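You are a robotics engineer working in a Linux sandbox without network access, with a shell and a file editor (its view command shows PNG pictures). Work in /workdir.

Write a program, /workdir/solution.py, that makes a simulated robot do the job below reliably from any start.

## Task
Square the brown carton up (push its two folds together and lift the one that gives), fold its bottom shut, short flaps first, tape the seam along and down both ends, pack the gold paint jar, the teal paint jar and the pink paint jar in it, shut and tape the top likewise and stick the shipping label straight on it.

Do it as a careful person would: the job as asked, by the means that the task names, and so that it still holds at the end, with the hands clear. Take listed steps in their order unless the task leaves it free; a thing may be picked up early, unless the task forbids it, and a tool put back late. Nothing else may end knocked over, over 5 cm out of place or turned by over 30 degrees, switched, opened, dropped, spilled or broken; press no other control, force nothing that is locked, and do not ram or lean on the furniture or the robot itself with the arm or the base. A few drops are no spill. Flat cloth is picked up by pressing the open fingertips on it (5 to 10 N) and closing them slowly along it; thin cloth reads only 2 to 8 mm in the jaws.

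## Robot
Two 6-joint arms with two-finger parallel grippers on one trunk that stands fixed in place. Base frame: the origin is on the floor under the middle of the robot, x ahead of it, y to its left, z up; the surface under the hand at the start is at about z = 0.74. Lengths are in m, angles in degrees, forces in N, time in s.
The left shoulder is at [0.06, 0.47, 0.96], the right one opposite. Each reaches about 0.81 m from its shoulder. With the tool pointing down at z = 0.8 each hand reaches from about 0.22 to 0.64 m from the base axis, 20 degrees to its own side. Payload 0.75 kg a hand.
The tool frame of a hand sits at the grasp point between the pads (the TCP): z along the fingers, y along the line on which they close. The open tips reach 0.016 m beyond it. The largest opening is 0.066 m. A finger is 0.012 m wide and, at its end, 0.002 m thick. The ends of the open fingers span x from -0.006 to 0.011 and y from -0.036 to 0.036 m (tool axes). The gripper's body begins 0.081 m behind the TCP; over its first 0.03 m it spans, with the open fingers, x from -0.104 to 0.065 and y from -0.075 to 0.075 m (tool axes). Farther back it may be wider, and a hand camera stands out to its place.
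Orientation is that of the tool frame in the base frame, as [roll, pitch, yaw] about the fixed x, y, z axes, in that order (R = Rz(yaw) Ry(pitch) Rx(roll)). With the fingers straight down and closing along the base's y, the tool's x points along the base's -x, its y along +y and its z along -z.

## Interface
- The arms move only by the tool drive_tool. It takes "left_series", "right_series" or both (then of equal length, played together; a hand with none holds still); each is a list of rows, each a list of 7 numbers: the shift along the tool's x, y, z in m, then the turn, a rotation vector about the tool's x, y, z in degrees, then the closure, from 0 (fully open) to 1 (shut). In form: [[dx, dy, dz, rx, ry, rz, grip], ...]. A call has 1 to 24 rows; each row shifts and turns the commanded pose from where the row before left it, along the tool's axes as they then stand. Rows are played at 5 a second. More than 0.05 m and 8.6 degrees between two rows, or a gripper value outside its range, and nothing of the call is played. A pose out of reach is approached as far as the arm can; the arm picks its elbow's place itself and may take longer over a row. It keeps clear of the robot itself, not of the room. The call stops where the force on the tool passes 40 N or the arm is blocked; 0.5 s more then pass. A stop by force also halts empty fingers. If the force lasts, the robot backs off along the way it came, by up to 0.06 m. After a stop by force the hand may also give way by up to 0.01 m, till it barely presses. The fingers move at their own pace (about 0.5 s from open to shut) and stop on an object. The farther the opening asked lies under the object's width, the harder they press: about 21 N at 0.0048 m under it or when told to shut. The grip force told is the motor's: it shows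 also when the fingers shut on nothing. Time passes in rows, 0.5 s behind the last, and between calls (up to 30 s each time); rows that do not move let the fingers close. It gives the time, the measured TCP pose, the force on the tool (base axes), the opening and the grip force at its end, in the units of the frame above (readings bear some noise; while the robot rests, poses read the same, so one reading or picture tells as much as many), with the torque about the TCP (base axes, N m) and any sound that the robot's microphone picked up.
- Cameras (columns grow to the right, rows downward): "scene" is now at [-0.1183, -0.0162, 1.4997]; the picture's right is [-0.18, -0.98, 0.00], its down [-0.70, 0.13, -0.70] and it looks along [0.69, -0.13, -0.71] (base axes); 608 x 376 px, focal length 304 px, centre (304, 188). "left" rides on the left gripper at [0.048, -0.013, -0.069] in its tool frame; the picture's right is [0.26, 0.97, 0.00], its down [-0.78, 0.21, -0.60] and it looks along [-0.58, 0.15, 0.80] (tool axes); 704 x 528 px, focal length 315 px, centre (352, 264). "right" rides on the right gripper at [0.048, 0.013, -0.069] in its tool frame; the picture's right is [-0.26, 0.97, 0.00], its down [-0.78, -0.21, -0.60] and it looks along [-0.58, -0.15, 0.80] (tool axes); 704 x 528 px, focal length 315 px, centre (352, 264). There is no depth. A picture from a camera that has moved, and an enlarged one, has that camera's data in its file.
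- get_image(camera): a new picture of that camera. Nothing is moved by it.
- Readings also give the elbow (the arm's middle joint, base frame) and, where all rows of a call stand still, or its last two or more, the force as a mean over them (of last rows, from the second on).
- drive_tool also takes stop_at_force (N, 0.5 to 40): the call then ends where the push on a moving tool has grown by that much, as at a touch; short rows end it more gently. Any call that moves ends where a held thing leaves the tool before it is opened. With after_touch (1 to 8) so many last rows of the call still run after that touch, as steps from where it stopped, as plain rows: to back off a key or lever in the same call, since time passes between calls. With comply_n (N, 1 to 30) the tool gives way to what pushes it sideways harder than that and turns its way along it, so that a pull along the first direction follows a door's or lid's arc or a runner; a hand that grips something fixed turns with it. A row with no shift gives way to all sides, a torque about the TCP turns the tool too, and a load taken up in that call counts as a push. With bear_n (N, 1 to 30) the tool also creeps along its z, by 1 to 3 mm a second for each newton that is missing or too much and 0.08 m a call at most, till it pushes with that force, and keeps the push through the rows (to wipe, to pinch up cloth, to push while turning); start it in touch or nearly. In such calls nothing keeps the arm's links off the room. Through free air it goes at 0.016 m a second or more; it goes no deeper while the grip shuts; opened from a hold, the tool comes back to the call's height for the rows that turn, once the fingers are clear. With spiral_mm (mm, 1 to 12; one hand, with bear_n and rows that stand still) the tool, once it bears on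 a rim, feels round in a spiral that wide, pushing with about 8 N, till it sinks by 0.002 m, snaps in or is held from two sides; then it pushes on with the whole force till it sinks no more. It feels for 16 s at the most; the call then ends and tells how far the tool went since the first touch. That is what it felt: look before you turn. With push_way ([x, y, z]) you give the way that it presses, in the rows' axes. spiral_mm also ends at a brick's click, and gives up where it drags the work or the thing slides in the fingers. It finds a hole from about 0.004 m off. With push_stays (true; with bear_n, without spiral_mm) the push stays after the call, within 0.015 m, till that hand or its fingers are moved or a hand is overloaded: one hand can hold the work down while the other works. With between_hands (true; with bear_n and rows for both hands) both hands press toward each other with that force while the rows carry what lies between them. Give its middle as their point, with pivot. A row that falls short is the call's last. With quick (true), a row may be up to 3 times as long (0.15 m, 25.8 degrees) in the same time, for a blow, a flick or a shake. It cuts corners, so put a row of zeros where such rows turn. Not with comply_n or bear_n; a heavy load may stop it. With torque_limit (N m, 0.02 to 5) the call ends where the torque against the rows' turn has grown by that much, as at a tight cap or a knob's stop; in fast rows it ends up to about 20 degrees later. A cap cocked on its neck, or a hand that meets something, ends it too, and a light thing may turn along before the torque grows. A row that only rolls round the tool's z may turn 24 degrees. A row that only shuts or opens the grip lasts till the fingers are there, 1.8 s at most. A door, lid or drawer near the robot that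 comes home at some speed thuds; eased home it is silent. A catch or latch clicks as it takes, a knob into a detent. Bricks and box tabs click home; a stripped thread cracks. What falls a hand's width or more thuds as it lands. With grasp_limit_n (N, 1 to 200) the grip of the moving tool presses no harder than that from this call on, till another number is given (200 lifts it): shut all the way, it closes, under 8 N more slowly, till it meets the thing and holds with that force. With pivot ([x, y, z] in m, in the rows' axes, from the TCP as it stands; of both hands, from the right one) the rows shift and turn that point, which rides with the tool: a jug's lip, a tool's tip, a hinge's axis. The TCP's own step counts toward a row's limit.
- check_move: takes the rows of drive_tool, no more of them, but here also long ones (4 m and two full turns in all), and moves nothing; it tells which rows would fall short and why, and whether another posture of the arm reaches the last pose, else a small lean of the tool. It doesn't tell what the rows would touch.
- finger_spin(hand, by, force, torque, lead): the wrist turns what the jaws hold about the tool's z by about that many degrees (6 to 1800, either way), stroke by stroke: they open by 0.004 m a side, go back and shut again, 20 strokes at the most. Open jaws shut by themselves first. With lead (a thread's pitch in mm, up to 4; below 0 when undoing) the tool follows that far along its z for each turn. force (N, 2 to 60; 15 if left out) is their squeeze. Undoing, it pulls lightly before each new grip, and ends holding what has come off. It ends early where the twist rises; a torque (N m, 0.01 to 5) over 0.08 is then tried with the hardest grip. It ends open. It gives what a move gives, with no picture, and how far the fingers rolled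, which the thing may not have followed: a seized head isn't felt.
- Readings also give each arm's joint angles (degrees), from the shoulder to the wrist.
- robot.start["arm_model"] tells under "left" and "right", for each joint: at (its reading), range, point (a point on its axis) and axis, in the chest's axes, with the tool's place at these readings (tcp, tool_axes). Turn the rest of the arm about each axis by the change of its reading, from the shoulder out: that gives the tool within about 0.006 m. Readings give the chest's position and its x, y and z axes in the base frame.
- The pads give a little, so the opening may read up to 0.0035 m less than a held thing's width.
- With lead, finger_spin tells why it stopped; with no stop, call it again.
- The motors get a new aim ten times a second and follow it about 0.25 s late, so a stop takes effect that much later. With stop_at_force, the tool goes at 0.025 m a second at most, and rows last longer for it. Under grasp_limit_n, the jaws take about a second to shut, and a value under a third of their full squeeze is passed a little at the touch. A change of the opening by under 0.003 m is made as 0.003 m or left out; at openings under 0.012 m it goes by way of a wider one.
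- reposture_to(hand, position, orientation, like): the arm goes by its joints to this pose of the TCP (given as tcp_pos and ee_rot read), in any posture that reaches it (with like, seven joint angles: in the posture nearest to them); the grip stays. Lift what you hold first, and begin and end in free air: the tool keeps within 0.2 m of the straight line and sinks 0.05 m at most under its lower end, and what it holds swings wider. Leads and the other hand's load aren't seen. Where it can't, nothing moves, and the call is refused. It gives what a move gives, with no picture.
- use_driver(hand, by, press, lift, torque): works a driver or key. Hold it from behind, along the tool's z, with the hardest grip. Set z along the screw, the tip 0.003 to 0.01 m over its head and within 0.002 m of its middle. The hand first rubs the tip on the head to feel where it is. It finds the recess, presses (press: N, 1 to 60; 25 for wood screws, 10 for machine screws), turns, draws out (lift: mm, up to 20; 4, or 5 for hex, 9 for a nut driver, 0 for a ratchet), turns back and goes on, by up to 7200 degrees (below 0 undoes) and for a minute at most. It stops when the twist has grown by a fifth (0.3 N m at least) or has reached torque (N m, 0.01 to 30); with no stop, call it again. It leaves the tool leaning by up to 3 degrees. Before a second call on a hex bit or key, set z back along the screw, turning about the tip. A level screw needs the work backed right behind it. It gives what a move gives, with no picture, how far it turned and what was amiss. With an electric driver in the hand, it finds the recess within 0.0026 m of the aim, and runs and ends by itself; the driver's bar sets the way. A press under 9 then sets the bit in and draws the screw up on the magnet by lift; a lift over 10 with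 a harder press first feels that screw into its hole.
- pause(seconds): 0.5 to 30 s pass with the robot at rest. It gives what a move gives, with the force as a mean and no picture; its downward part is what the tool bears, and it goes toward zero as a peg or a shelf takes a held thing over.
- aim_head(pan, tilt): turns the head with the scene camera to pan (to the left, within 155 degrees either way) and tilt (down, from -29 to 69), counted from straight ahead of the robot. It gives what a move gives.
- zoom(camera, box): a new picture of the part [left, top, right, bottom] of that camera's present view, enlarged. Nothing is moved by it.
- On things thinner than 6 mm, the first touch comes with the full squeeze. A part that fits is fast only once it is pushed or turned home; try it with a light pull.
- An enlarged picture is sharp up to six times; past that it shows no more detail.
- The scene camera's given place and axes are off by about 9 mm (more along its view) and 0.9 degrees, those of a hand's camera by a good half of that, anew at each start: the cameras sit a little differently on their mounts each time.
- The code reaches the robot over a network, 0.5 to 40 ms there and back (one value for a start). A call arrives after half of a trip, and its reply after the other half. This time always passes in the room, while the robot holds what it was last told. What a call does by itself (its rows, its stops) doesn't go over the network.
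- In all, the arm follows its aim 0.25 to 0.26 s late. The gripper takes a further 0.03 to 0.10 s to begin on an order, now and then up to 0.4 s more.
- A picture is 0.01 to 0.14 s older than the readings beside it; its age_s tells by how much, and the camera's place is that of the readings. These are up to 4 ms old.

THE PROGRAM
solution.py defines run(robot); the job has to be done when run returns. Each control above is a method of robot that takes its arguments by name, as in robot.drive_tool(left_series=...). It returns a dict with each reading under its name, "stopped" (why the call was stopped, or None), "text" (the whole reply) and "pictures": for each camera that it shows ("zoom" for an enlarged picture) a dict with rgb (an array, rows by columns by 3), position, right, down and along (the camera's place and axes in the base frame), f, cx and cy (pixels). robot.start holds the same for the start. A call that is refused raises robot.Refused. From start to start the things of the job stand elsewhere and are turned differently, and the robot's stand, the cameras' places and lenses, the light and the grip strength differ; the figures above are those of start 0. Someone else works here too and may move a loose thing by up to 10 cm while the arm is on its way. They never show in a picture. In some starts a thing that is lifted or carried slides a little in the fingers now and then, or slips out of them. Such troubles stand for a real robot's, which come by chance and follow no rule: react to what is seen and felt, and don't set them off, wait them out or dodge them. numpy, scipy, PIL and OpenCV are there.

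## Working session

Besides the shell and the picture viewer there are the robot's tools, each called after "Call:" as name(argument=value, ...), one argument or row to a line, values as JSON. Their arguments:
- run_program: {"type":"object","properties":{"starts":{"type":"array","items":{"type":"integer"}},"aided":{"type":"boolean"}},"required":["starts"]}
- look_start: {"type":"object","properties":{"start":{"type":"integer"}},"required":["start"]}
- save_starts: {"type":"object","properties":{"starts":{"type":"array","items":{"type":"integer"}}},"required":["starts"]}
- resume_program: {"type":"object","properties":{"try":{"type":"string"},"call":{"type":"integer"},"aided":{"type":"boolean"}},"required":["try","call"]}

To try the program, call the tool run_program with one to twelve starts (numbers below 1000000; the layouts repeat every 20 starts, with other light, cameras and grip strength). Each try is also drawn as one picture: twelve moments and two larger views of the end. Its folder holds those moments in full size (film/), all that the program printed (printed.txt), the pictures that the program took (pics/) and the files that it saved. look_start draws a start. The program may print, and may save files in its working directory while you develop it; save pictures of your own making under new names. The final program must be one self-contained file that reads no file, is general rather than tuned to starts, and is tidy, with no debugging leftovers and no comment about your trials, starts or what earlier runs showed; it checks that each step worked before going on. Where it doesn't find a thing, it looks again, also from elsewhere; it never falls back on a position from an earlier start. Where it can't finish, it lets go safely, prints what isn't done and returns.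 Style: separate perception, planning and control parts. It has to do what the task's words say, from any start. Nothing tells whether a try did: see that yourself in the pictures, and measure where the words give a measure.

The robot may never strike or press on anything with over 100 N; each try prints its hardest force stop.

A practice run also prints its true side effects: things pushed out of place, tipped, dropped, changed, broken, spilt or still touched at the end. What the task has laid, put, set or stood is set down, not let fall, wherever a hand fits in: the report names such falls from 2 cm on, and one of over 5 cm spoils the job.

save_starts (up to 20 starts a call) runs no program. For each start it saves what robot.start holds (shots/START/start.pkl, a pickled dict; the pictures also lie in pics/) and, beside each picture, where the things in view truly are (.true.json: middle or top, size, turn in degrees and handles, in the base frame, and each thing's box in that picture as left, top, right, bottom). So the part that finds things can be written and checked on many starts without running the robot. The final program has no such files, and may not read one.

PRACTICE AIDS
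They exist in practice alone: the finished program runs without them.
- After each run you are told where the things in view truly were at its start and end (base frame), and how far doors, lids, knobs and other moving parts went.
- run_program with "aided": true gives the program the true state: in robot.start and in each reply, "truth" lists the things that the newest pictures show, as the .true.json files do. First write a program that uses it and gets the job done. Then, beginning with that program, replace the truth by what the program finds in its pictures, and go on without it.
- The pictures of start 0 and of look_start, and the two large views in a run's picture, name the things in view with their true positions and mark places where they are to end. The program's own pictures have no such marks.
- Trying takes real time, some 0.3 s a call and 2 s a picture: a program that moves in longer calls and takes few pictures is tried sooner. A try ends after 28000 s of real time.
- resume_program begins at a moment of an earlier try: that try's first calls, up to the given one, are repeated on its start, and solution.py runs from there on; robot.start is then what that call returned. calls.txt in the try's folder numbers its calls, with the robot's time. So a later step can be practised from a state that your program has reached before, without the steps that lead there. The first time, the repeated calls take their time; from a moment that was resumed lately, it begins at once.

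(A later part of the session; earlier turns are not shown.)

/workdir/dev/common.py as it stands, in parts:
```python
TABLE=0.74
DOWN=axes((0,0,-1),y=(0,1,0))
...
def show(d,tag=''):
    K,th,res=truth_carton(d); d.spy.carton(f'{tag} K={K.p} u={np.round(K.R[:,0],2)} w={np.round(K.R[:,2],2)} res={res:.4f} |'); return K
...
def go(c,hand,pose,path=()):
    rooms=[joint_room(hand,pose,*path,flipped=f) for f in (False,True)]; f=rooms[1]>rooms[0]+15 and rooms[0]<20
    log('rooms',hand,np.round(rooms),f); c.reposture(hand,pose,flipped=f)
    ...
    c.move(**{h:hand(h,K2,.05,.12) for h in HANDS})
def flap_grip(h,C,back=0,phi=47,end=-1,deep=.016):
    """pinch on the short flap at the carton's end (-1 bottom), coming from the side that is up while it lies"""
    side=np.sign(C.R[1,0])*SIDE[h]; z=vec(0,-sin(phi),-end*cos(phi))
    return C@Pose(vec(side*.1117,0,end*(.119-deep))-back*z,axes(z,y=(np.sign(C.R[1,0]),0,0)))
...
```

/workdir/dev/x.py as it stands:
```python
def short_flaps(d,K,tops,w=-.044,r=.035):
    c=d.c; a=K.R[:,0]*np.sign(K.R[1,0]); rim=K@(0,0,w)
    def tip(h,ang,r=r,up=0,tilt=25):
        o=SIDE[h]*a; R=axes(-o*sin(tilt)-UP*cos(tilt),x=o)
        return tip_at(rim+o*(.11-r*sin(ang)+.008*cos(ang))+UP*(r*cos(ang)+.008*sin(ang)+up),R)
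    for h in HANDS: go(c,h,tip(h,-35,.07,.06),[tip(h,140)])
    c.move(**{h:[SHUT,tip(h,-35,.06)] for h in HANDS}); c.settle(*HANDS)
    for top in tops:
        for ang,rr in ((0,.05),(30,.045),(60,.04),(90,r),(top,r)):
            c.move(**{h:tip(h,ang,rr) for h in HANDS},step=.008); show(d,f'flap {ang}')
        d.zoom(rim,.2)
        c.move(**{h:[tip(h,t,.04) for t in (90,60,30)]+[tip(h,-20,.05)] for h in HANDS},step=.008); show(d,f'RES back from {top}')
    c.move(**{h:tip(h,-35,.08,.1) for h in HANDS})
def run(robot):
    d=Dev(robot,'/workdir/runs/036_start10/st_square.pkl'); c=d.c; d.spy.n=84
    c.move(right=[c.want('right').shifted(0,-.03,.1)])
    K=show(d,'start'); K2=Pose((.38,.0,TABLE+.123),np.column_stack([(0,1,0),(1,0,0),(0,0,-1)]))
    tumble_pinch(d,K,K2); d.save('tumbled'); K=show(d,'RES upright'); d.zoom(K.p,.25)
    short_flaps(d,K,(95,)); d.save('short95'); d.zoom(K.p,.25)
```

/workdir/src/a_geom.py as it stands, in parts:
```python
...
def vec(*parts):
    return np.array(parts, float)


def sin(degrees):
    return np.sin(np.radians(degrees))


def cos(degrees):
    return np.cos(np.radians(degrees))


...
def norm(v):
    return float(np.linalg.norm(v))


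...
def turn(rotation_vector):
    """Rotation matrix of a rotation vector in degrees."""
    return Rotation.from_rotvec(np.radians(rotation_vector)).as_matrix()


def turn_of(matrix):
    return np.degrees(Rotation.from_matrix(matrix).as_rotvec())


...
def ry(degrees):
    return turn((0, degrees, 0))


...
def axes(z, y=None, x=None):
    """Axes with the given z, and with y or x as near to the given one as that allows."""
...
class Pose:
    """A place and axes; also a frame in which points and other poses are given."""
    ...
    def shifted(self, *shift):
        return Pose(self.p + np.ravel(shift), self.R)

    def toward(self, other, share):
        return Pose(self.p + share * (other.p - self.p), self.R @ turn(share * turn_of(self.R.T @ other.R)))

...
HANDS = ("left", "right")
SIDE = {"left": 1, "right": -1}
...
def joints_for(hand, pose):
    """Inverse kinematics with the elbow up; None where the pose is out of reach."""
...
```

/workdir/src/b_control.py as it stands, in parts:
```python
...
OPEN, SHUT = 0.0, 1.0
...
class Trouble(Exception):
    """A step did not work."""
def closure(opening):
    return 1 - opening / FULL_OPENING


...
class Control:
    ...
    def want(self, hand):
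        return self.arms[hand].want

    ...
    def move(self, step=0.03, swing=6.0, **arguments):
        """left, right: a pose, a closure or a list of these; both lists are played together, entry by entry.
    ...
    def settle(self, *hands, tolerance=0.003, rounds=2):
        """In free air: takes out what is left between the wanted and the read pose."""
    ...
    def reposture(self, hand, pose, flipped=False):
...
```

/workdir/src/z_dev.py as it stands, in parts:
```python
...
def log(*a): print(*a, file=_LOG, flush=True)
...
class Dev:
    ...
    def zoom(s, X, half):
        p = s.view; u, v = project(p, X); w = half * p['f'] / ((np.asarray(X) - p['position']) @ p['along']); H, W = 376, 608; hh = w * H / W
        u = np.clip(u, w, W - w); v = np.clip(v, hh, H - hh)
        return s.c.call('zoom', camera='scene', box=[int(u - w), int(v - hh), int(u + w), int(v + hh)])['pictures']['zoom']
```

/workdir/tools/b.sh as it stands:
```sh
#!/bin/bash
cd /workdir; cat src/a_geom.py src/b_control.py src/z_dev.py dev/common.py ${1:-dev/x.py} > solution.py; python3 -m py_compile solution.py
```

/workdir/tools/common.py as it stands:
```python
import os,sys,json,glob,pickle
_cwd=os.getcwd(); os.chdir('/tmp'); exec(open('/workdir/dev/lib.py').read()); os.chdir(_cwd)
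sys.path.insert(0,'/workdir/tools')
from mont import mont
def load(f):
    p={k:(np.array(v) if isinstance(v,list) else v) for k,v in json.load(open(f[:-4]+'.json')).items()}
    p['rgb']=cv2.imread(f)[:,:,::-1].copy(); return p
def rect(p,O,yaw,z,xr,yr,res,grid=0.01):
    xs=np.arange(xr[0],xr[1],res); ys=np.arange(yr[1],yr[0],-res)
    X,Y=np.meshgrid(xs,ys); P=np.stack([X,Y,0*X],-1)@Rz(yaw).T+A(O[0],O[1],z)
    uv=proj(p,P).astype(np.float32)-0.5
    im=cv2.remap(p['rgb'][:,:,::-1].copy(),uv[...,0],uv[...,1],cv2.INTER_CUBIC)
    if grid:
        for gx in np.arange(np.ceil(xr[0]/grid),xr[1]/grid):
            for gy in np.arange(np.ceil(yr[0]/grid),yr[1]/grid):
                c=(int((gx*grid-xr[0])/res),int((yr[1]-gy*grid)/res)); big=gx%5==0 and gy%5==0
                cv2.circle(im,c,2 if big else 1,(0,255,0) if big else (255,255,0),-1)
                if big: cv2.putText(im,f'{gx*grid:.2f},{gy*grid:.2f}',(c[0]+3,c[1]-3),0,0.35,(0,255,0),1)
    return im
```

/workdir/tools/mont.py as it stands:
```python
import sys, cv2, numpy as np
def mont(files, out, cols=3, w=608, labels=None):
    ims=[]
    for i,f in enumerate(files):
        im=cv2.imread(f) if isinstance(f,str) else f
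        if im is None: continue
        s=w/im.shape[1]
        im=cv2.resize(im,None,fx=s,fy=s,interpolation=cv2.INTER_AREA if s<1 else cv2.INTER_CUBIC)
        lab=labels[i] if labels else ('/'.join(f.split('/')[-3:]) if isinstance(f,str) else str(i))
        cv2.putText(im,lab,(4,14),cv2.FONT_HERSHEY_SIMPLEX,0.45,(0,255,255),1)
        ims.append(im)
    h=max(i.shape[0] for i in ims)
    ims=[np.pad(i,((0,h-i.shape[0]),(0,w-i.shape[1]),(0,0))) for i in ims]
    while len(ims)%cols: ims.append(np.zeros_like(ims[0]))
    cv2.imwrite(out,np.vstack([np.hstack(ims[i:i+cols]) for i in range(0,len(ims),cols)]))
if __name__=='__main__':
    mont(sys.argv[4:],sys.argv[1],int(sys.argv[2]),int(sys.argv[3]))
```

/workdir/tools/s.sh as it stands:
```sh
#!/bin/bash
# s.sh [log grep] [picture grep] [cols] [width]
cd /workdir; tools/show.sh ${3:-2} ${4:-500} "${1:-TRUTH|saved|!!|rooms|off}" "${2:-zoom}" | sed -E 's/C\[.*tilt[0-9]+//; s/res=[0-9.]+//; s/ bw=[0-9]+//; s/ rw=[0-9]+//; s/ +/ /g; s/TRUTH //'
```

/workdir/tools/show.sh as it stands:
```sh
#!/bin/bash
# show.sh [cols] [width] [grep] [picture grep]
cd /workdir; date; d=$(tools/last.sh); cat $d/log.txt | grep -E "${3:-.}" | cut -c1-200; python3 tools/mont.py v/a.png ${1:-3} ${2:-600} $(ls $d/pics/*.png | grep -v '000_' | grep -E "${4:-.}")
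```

View /workdir/v/a.png

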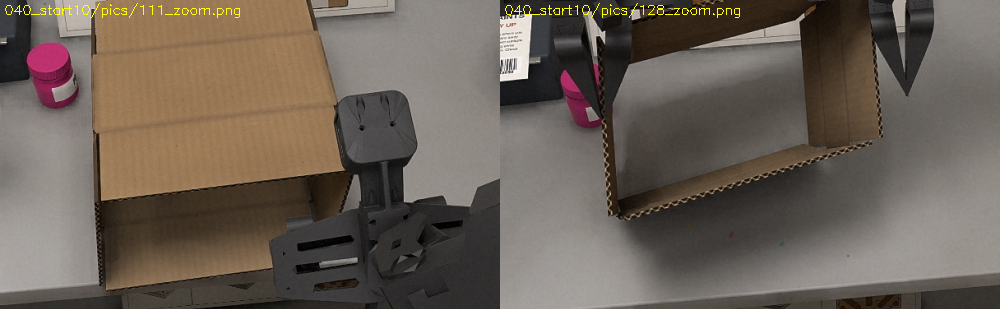

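```bash
cd /workdir && grep -E '^#|!!' runs/040_start10/log.txt | sed -n 2,12p | cut -c1-330; python3 tools/mont.py v/a.png 2 700 $(ls runs/040_start10/film/* | tail -3 | head -2)
```

```text
   !! stopped (right hand): the force on the tool passed its limit at 40 N (the readings are from after the stop); the commanded pose is now the measured one ['the left wrist leant on something, up to 31 N', 'stops so far: 1, the hardest at 40 N', 'stopped (right hand): the force on the tool passed its limit at 40 N (the reading
#88 t=159.0 l p=[0.27  0.119 0.848] e=[-14   4   1] r=[ 1  1 -1] F=[-1  4  5] w=0.0655 g=0 room=48
#88 t=159.0 r p=[0.152 0.045 0.96 ] e=[-143  153  113] r=[40 22 35] F=[ -4 -11   1] w=0.0653 g=0 room=48
   !! None ['left hand out of reach, approached as far as the arm can: row 3 (row 3: the arm would meet the other arm; short by 0.008 m and 0.0 degrees)', 'right hand out of reach, approached as far as the arm can: row 3 (row 3: the arm would meet the other arm; short by 0.007 m and 0.0 degrees)', 'the left wrist leant on someth
#89 t=160.3 l p=[0.278 0.115 0.846] e=[-5  1 -1] r=[1 0 0] F=[-2  7  2] w=0.0655 g=0 room=48
#89 t=160.3 r p=[0.157 0.046 0.948] e=[-138  154  100] r=[38 22 34] F=[-3 -9  1] w=0.066 g=0 room=48
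   !! None ['right hand out of reach, approached as far as the arm can: row 1 (row 1: the arm would meet the other arm; short by 0.034 m and 5.0 degrees)', 'the left wrist leant on something, up to 6 N', 'stops so far: 1, the hardest at 40 N']
#90 t=161.0 l p=[0.283 0.113 0.848] e=[ 0 -2  1] r=[0 0 0] F=[-2  1  3] w=0.0655 g=0 room=48
#90 t=161.0 r p=[0.157 0.046 0.947] e=[-138  155  100] r=[38 22 34] F=[-1 -5  1] w=0.066 g=0 room=48
   !! None ['stops so far: 1, the hardest at 40 N']
#91 t=161.7 l p=[0.289 0.113 0.84 ] e=[-21  -2  22] r=[0 0 0] F=[-2  3  3] w=0.0655 g=0 room=43
```

View /workdir/v/a.png

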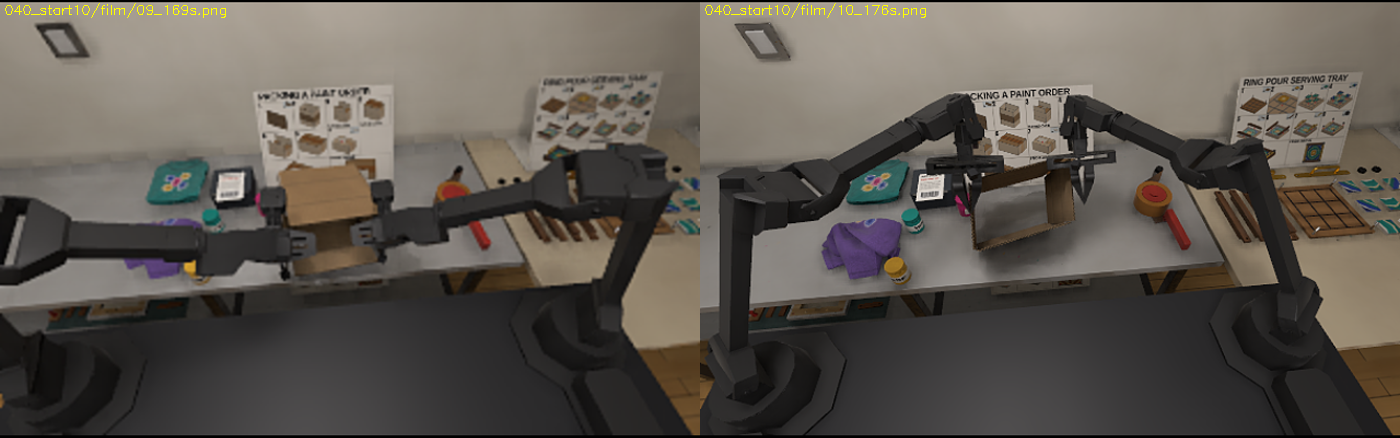

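```bash
cd /workdir
cat > /tmp/t.py <<'E'
exec(open('/workdir/src/a_geom.py').read())
np.set_printoptions(precision=0,suppress=True,linewidth=200)
def grip(h,C,phi,out,deep=.016):
    s=SIDE[h]; hinge=Pose((s*.1117,0,-.044),turn((0,-s*out,0))); z=vec(0,-sin(phi),cos(phi))
    return C@hinge@Pose((0,0,-.075+deep),axes(z,y=(1,0,0)))
R0=np.column_stack([(0,1,0),(0,0,1),(1,0,0)])
for yc,x2 in ((0,.38),(-.07,.32),(-.12,.32)):
  for phi,out in ((47,0),(47,25),(40,25),(40,40)):
    print('yc',yc,'phi',phi,'out',out)
    for h in HANDS:
        o=[]
        for t in (0,45,90):
            R=ry(t)@R0; C=Pose((.39+(x2-.39)*t/90,yc,.744+np.abs(R[2])@(.1135,.0785,.123)),R); o.append(joints_for(h,grip(h,C,phi,out if t else out/2)))
        print('  ',h[0],*o)
E
python3 /tmp/t.py
```

```text
yc 0 phi 47 out 0
   l [ 76.  26. 116. -64.  47. 125.] [54. 18. 85.  2. 78. 54.] [ 38.  64.  14.  40. 136.  58.]
   r [ 76.  26. 116. -64.  47. 125.] [54. 18. 85.  2. 78. 54.] [ 38.  64.  14.  40. 136.  58.]
yc 0 phi 47 out 25
   l [ 73.  21. 125. -78.  37. 127.] [ 45.   9. 101.  17.  62.  20.] [ 31.  42.  58.  42. 111.  24.]
   r [ 73.  21. 125. -78.  37. 127.] [ 45.   9. 101.  17.  62.  20.] [ 31.  42.  58.  42. 111.  24.]
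yc 0 phi 40 out 25
   l [ 76.  23. 127. -88.  43. 140.] [ 47.   5. 106.  14.  54.  23.] [ 31.  37.  64.  39. 104.  23.]
   r [ 76.  23. 127. -88.  43. 140.] [ 47.   5. 106.  14.  54.  23.] [ 31.  37.  64.  39. 104.  23.]
yc 0 phi 40 out 40
   l [  73.   21.  132. -101.   39.  145.] [ 39.   4. 112.  32.  50.  -6.] [26. 34. 76. 47. 98.  6.]
   r [  73.   21.  132. -101.   39.  145.] [ 39.   4. 112.  32.  50.  -6.] [26. 34. 76. 47. 98.  6.]
yc -0.07 phi 47 out 0
   l [ 78.  34.  99. -57.  53. 116.] [62. 27. 71.  2. 83. 62.] None
   r [ 73.  18. 131. -73.  43. 134.] [ 52.   5. 104.   2.  73.  51.] [ 35.  32.  73.  27. 114.  38.]
yc -0.07 phi 47 out 25
   l [ 76.  29. 109. -67.  42. 116.] [55. 15. 92. 15. 62. 31.] [ 40.  40.  62.  46. 104.  30.]
   r [ 69.  14. 140. -91.  35. 139.] [ 40.  -4. 116.  18.  61.  14.] [ 27.  25.  89.  37. 103.  12.]
yc -0.07 phi 40 out 25
   l [ 78.  31. 111. -78.  46. 128.] [57. 12. 97. 10. 54. 35.] [41. 35. 67. 42. 96. 29.]
   r [  72.   17.  142. -101.   42.  152.] [ 42.  -7. 121.  16.  53.  17.] [27. 20. 93. 36. 97. 12.]
yc -0.07 phi 40 out 40
   l [ 76.  28. 117. -88.  40. 131.] [ 51.   9. 106.  28.  47.   7.] [37. 31. 80. 51. 89. 11.]
   r [  68.   15.  146. -116.   39.  157.] [ 32.  -8. 126.  34.  52. -14.] [ 21.  20. 100.  44.  94.  -4.]
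yc -0.12 phi 47 out 0
   l [ 79.  42.  84. -52.  58. 110.] [64. 38. 53.  2. 90. 64.] None
   r [ 69.  13. 142. -81.  40. 141.] [ 46.  -2. 112.   2.  71.  46.] [ 30.  26.  82.  24. 112.  31.]
yc -0.12 phi 47 out 25
   l [ 78.  36.  96. -60.  45. 109.] [59. 23. 80. 14. 66. 36.] [ 44.  50.  44.  48. 106.  39.]
   r [  64.    9.  149. -103.   33.  148.] [ 33.  -9. 122.  19.  62.   6.] [ 21.  21.  94.  33. 105.   7.]
yc -0.12 phi 40 out 25
   l [ 80.  37.  98. -71.  48. 120.] [61. 19. 86.  9. 58. 40.] [45. 44. 52. 44. 99. 37.]
   r [  68.   13.  151. -111.   42.  160.] [ 34. -13. 127.  18.  55.   8.] [21. 17. 98. 33. 98.  7.]
yc -0.12 phi 40 out 40
   l [ 78.  34. 105. -80.  41. 122.] [55. 16. 96. 25. 48. 14.] [41. 38. 69. 53. 89. 17.]
   r [  62.   11.  155. -128.   41.  166.] [ 23. -12. 130.  34.  57. -23.] [ 15.  17. 104.  40.  97. -10.]
```

```bash
cd /workdir && python3 - <<'E'
s=open('/workdir/dev/common.py').read()
i=s.index('def flap_grip')
s=s[:i]+'''def flap_grip(h,C,back=0,out=0,phi=42,end=-1,deep=.018):
    """pinch on the short flap at the carton's end (-1 bottom), coming from the side that is up while it lies"""
    sg=np.sign(C.R[1,0]); side=sg*SIDE[h]; z=vec(0,-sin(phi),-end*cos(phi))
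    return C@Pose((side*.1117,0,end*.044),turn((0,end*side*out,0)))@Pose(vec(0,0,end*(.075-deep))-back*z,axes(z,y=(sg,0,0)))
def park(c,h):
    p=c.want(h)
    c.move(**{h:Pose((*p.p[:2],max(p.p[2],1.02)),p.R)}); c.reposture(h,Pose((.33,SIDE[h]*.3,1.05),DOWN))
def tumble_pinch(d,K,K2,out=25):
    c=d.c
    mid=[K.toward(K2,t) for t in np.linspace(0,1,7)]
    path=[Pose((*P.p[:2],TABLE+.004+np.abs(P.R[2])@(.1135,.0785,.123)),P.R) for P in mid[1:]]+[K2]
    for h in HANDS: go(c,h,flap_grip(h,K,.08,8),[flap_grip(h,C,0,out) for C in [K]+path])
    c.move(**{h:[OPEN,flap_grip(h,K,.04,8)] for h in HANDS}); c.settle(*HANDS)
    c.move(**{h:flap_grip(h,K,0,8) for h in HANDS},step=.01); show(d,'in')
    c.move(**{h:[closure(.02),flap_grip(h,K,0,out)] for h in HANDS},step=.006); show(d,'splayed')
    c.move(left=SHUT,right=SHUT); show(d,'shut')
    for i,C in enumerate(path):
        c.move(**{h:flap_grip(h,C,0,out) for h in HANDS},step=.012,swing=5); K_=show(d,f'tumble {i}'); log('      off',np.round((K_.p-C.p)*1000),np.round(turn_of(K_.R@C.R.T)))
        if norm(turn_of(K_.R@C.R.T))>25: d.zoom(K.p,.25); raise Trouble('lost')
    d.zoom(K2.p,.25)
    c.move(left=OPEN,right=OPEN); show(d,'RES open')
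    c.move(**{h:[flap_grip(h,K2,0,10),flap_grip(h,K2,.06,10)] for h in HANDS},step=.015)
'''
open('/workdir/dev/common.py','w').write(s)
s=open('/workdir/dev/x.py').read()
s=s.replace("    c.move(right=[c.want('right').shifted(0,-.03,.1)])\n","    park(c,'left'); park(c,'right')\n").replace("Pose((.38,.0,","Pose((.38,-.02,")
open('/workdir/dev/x.py','w').write(s)
E
tools/b.sh
```

```text
(no output)
```

Call:
resume_program(
  try="runs/036_start10",
  call=84,
  aided=true,
)

```text
start 10: the program crashed; ended at 180 s after 17 calls; force stops 0; side effects: order carton left bottom is still touched; order carton right bottom is still touched; picture: runs/041_start10/film.png
truly, at the start (base frame, m): brown carton middle [0.402, 0.021, 0.742], turned -88.0 degrees; gold paint jar middle [0.402, 0.213, 0.772], turned -104.0 degrees; brown carton inside top [0.36, 0.02, 0.818], turned -88.0 degrees; teal paint jar middle [0.441, 0.288, 0.772], turned -21.0 degrees; pink paint jar middle [0.544, 0.166, 0.772], turned 41.0 degrees; shipping label middle [0.601, 0.278, 0.815], turned -87.0 degrees; brown carton back bottom flap middle [0.32, -0.131, 0.751], turned to 0.0 degrees (shut 90.0, open 0.0); brown carton back wall middle [0.406, -0.129, 0.751], turned to 178.0 degrees (shut 90.0, open 0.0); brown carton front bottom flap middle [0.316, 0.019, 0.742], turned to 0.0 degrees (shut 90.0, open 0.0); brown carton left bottom flap middle [0.319, 0.054, 0.748], turned to 0.0 degrees (shut 90.0, open 0.0); brown carton left wall middle [0.401, 0.056, 0.748], turned to 2.0 degrees (shut 90.0, open 0.0); brown carton back top flap middle [0.492, -0.127, 0.751], turned to 0.0 degrees (shut 90.0, open 0.0); brown carton front top flap middle [0.488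, 0.023, 0.742], turned to 0.0 degrees (shut 90.0, open 0.0); brown carton left top flap middle [0.484, 0.058, 0.748], turned to 0.0 degrees (shut 90.0, open 0.0); purple t-shirt middle [0.449, 0.453, 0.761], its own corners (two of the hem, then the upper outer ends) [[0.406, 0.445, 0.745], [0.392, 0.472, 0.742], [0.435, 0.408, 0.741], [0.392, 0.527, 0.741]], the middle of its top edge [0.488, 0.442, 0.746], 27% lying open; label feeder middle [0.627, 0.279, 0.777], turned -87.0 degrees
truly, at the end (base frame, m): brown carton middle [0.367, -0.018, 0.842], turned -92.0 degrees; gold paint jar middle [0.337, 0.337, 0.772], turned -93.0 degrees; brown carton inside top [0.413, -0.019, 0.916], turned -92.0 degrees; teal paint jar middle [0.502, 0.326, 0.772], turned -21.0 degrees; pink paint jar middle [0.554, 0.181, 0.772], turned 31.0 degrees; shipping label middle [0.601, 0.278, 0.815], turned -87.0 degrees; brown carton right bottom flap middle [0.39, -0.149, 0.949], turned to -21.3 degrees (shut 90.0, open 0.0); brown carton left bottom flap middle [0.398, 0.097, 0.951], turned to -13.5 degrees (shut 90.0, open 0.0); brown carton right wall middle [0.431, -0.136, 0.88], turned to 86.6 degrees (shut 90.0, open 0.0); brown carton left wall middle [0.437, 0.087, 0.88], turned to 86.6 degrees (shut 90.0, open 0.0); brown carton front bottom flap middle [0.325, -0.017, 0.917], turned to 1.2 degrees (shut 90.0, open 0.0); brown carton back bottom flap middle [0.457, -0.029, 0.993], turned to 0.0 degrees (shut 90.0, open 0.0); brown carton back wall middle [0.5, -0.031, 0.918], turned to 93.4 degrees (shut 90.0, open 0.0); brown carton right top flap middle [0.471, -0.138, 0.808], turned to 0.0 degrees (shut 90.0, open 0.0); brown carton left top flap middle [0.478,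 0.086, 0.808], turned to -0.5 degrees (shut 90.0, open 0.0); brown carton back top flap middle [0.543, -0.032, 0.843], turned to 0.1 degrees (shut 90.0, open 0.0)
truly, parts that move: brown carton back bottom flap turns from 90 (shut) to 0 (open) degrees: 0 at the start, 0 to 0 on the way, 0 at the end; brown carton back wall turns from 90 (shut) to 0 (open) degrees: 178 at the start, 90.6 to 178 on the way, 93.4 at the end; brown carton front bottom flap turns from 90 (shut) to 0 (open) degrees: 0 at the start, 0 to 1.3 on the way, 1.2 at the end; brown carton left bottom flap turns from 90 (shut) to 0 (open) degrees: 0 at the start, -13.5 to 0.1 on the way, -13.5 at the end; brown carton left wall turns from 90 (shut) to 0 (open) degrees: 2 at the start, 2 to 89.4 on the way, 86.6 at the end; brown carton back top flap turns from 90 (shut) to 0 (open) degrees: 0 at the start, 0 to 0.1 on the way, 0.1 at the end; brown carton front top flap turns from 90 (shut) to 0 (open) degrees: 0 at the start, 0 to 8.7 on the way, 8.7 at the end; brown carton left top flap turns from 90 (shut) to 0 (open) degrees: 0 at the start, -0.5 to 1.2 on the way, -0.5 at the end
Traceback (most recent call last):
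  File "solution.py", line 442, in run
    tumble_pinch(d,K,K2); d.save('tumbled'); K=show(d,'RES upright'); d.zoom(K.p,.25)
    ~~~~~~~~~~~~^^^^^^^^
  File "solution.py", line 421, in tumble_pinch
    if norm(turn_of(K_.R@C.R.T))>25: d.zoom(K.p,.25); raise Trouble('lost')
                                                      ^^^^^^^^^^^^^^^^^^^^^
<run_path>.Trouble: lost
```

```bash
cd /workdir && tools/s.sh
```

```text
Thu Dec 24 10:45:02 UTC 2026
 start K=[0.4193 0.0097 0.818 ] u=[-0.05 1. -0. ] w=[ 1. 0.05 -0. ] | ltf=1 lw=83
rooms left [ 20. -46.] False
rooms right [ 20. -43.] False
 in K=[0.4171 0.0164 0.818 ] u=[ 0.01 1. -0. ] w=[ 1. -0.01 -0. ] | fbf=1 ltf=1 lw=83 rbf=2
 splayed K=[0.4208 0.0015 0.8167] u=[-0.05 1. -0. ] w=[ 1. 0.05 -0. ] | fbf=1 lbf=-3 ltf=1 lw=77 rbf=-3
 shut K=[0.424 0.005 0.8178] u=[-0.04 1. 0. ] w=[1. 0.04 0. ] | fbf=1 lbf=-5 ltf=1 lw=82 rbf=-13
 tumble 0 K=[0.4234 0.0008 0.8536] u=[-0.01 1. 0.01] w=[ 0.97 0.02 -0.23] | fbf=1 lbf=-5 ltf=1 lw=87 rbf=-16
 off [11. -4. 1.] [ 0. -2. -2.]
 tumble 1 K=[ 0.4236 -0.0051 0.8735] u=[ 0.01 1. -0.01] w=[ 0.89 -0.01 -0.45] | fbf=1 lbf=-7 ltf=1 lw=87 rbf=-18
 off [17. -5. -1.] [-1. -3. -3.]
 tumble 2 K=[ 0.4189 -0.01 0.8805] u=[ 0.03 1. -0.02] w=[ 0.75 -0.03 -0.66] | fbf=1 lbf=-10 ltf=1 lw=87 rbf=-21
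 off [19. -5. -7.] [-2. -3. -3.]
 tumble 3 K=[ 0.4165 -0.0139 0.8821] u=[ 0.03 1. -0.03] w=[ 0.61 -0.04 -0.79] | fbf=1 ftf=8 lbf=-12 ltf=1 lw=89 rbf=-23
 off [23. -4. -9.] [-2. -8. -3.]
 tumble 4 K=[ 0.4245 -0.0189 0.8812] u=[ 0.03 1. -0.02] w=[ 0.56 -0.03 -0.83] | fbf=1 ftf=9 lbf=-12 lw=89 rbf=-21
 off [38. -4. -3.] [ -1. -19. -2.]
 tumble 5 K=[ 0.4337 -0.0245 0.8798] u=[ 0.03 1. -0. ] w=[ 0.5 -0.02 -0.87] | fbf=1 lbf=-14 lw=87 rbf=-21
 off [54. -4. 13.] [ -0. -30. -2.]
```

View /workdir/v/a.png

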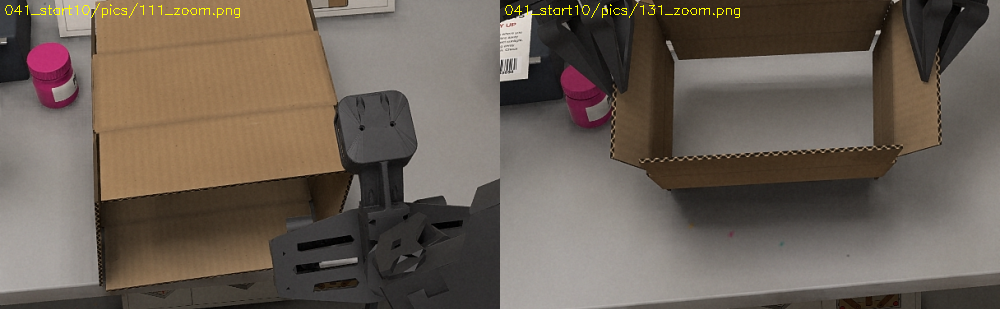

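```bash
cd /workdir; ls; ls dev src tools runs | head -100
```

```text
__pycache__
dev
pics
runs
shots
solution.py
src
start0
tools
v
dev:
common.py
lib.py
opening.py
run.py
x.py

runs:
002_start0
003_start17
004_start11
005_start14
006_start14
007_start14
008_start14
009_start14
010_start14
011_start14
012_start13
013_start13
014_start13
015_start13
016_start10
016_start3
017_start14
018_start11
018_start13
019_start14
020_start14
021_start14
022_start14
023_start14
024_start14
025_start10
025_start13
025_start34
026_start10
027_start10
028_start10
029_start10
030_start10
031_start10
032_start10
033_start10
034_start10
035_start10
036_start10
037_start10
038_start10
039_start10
040_start10
041_start10

src:
a_geom.py
b_control.py
z_dev.py

tools:
b.sh
common.py
fr.py
last.sh
layouts.py
mont.py
s.sh
show.sh
```

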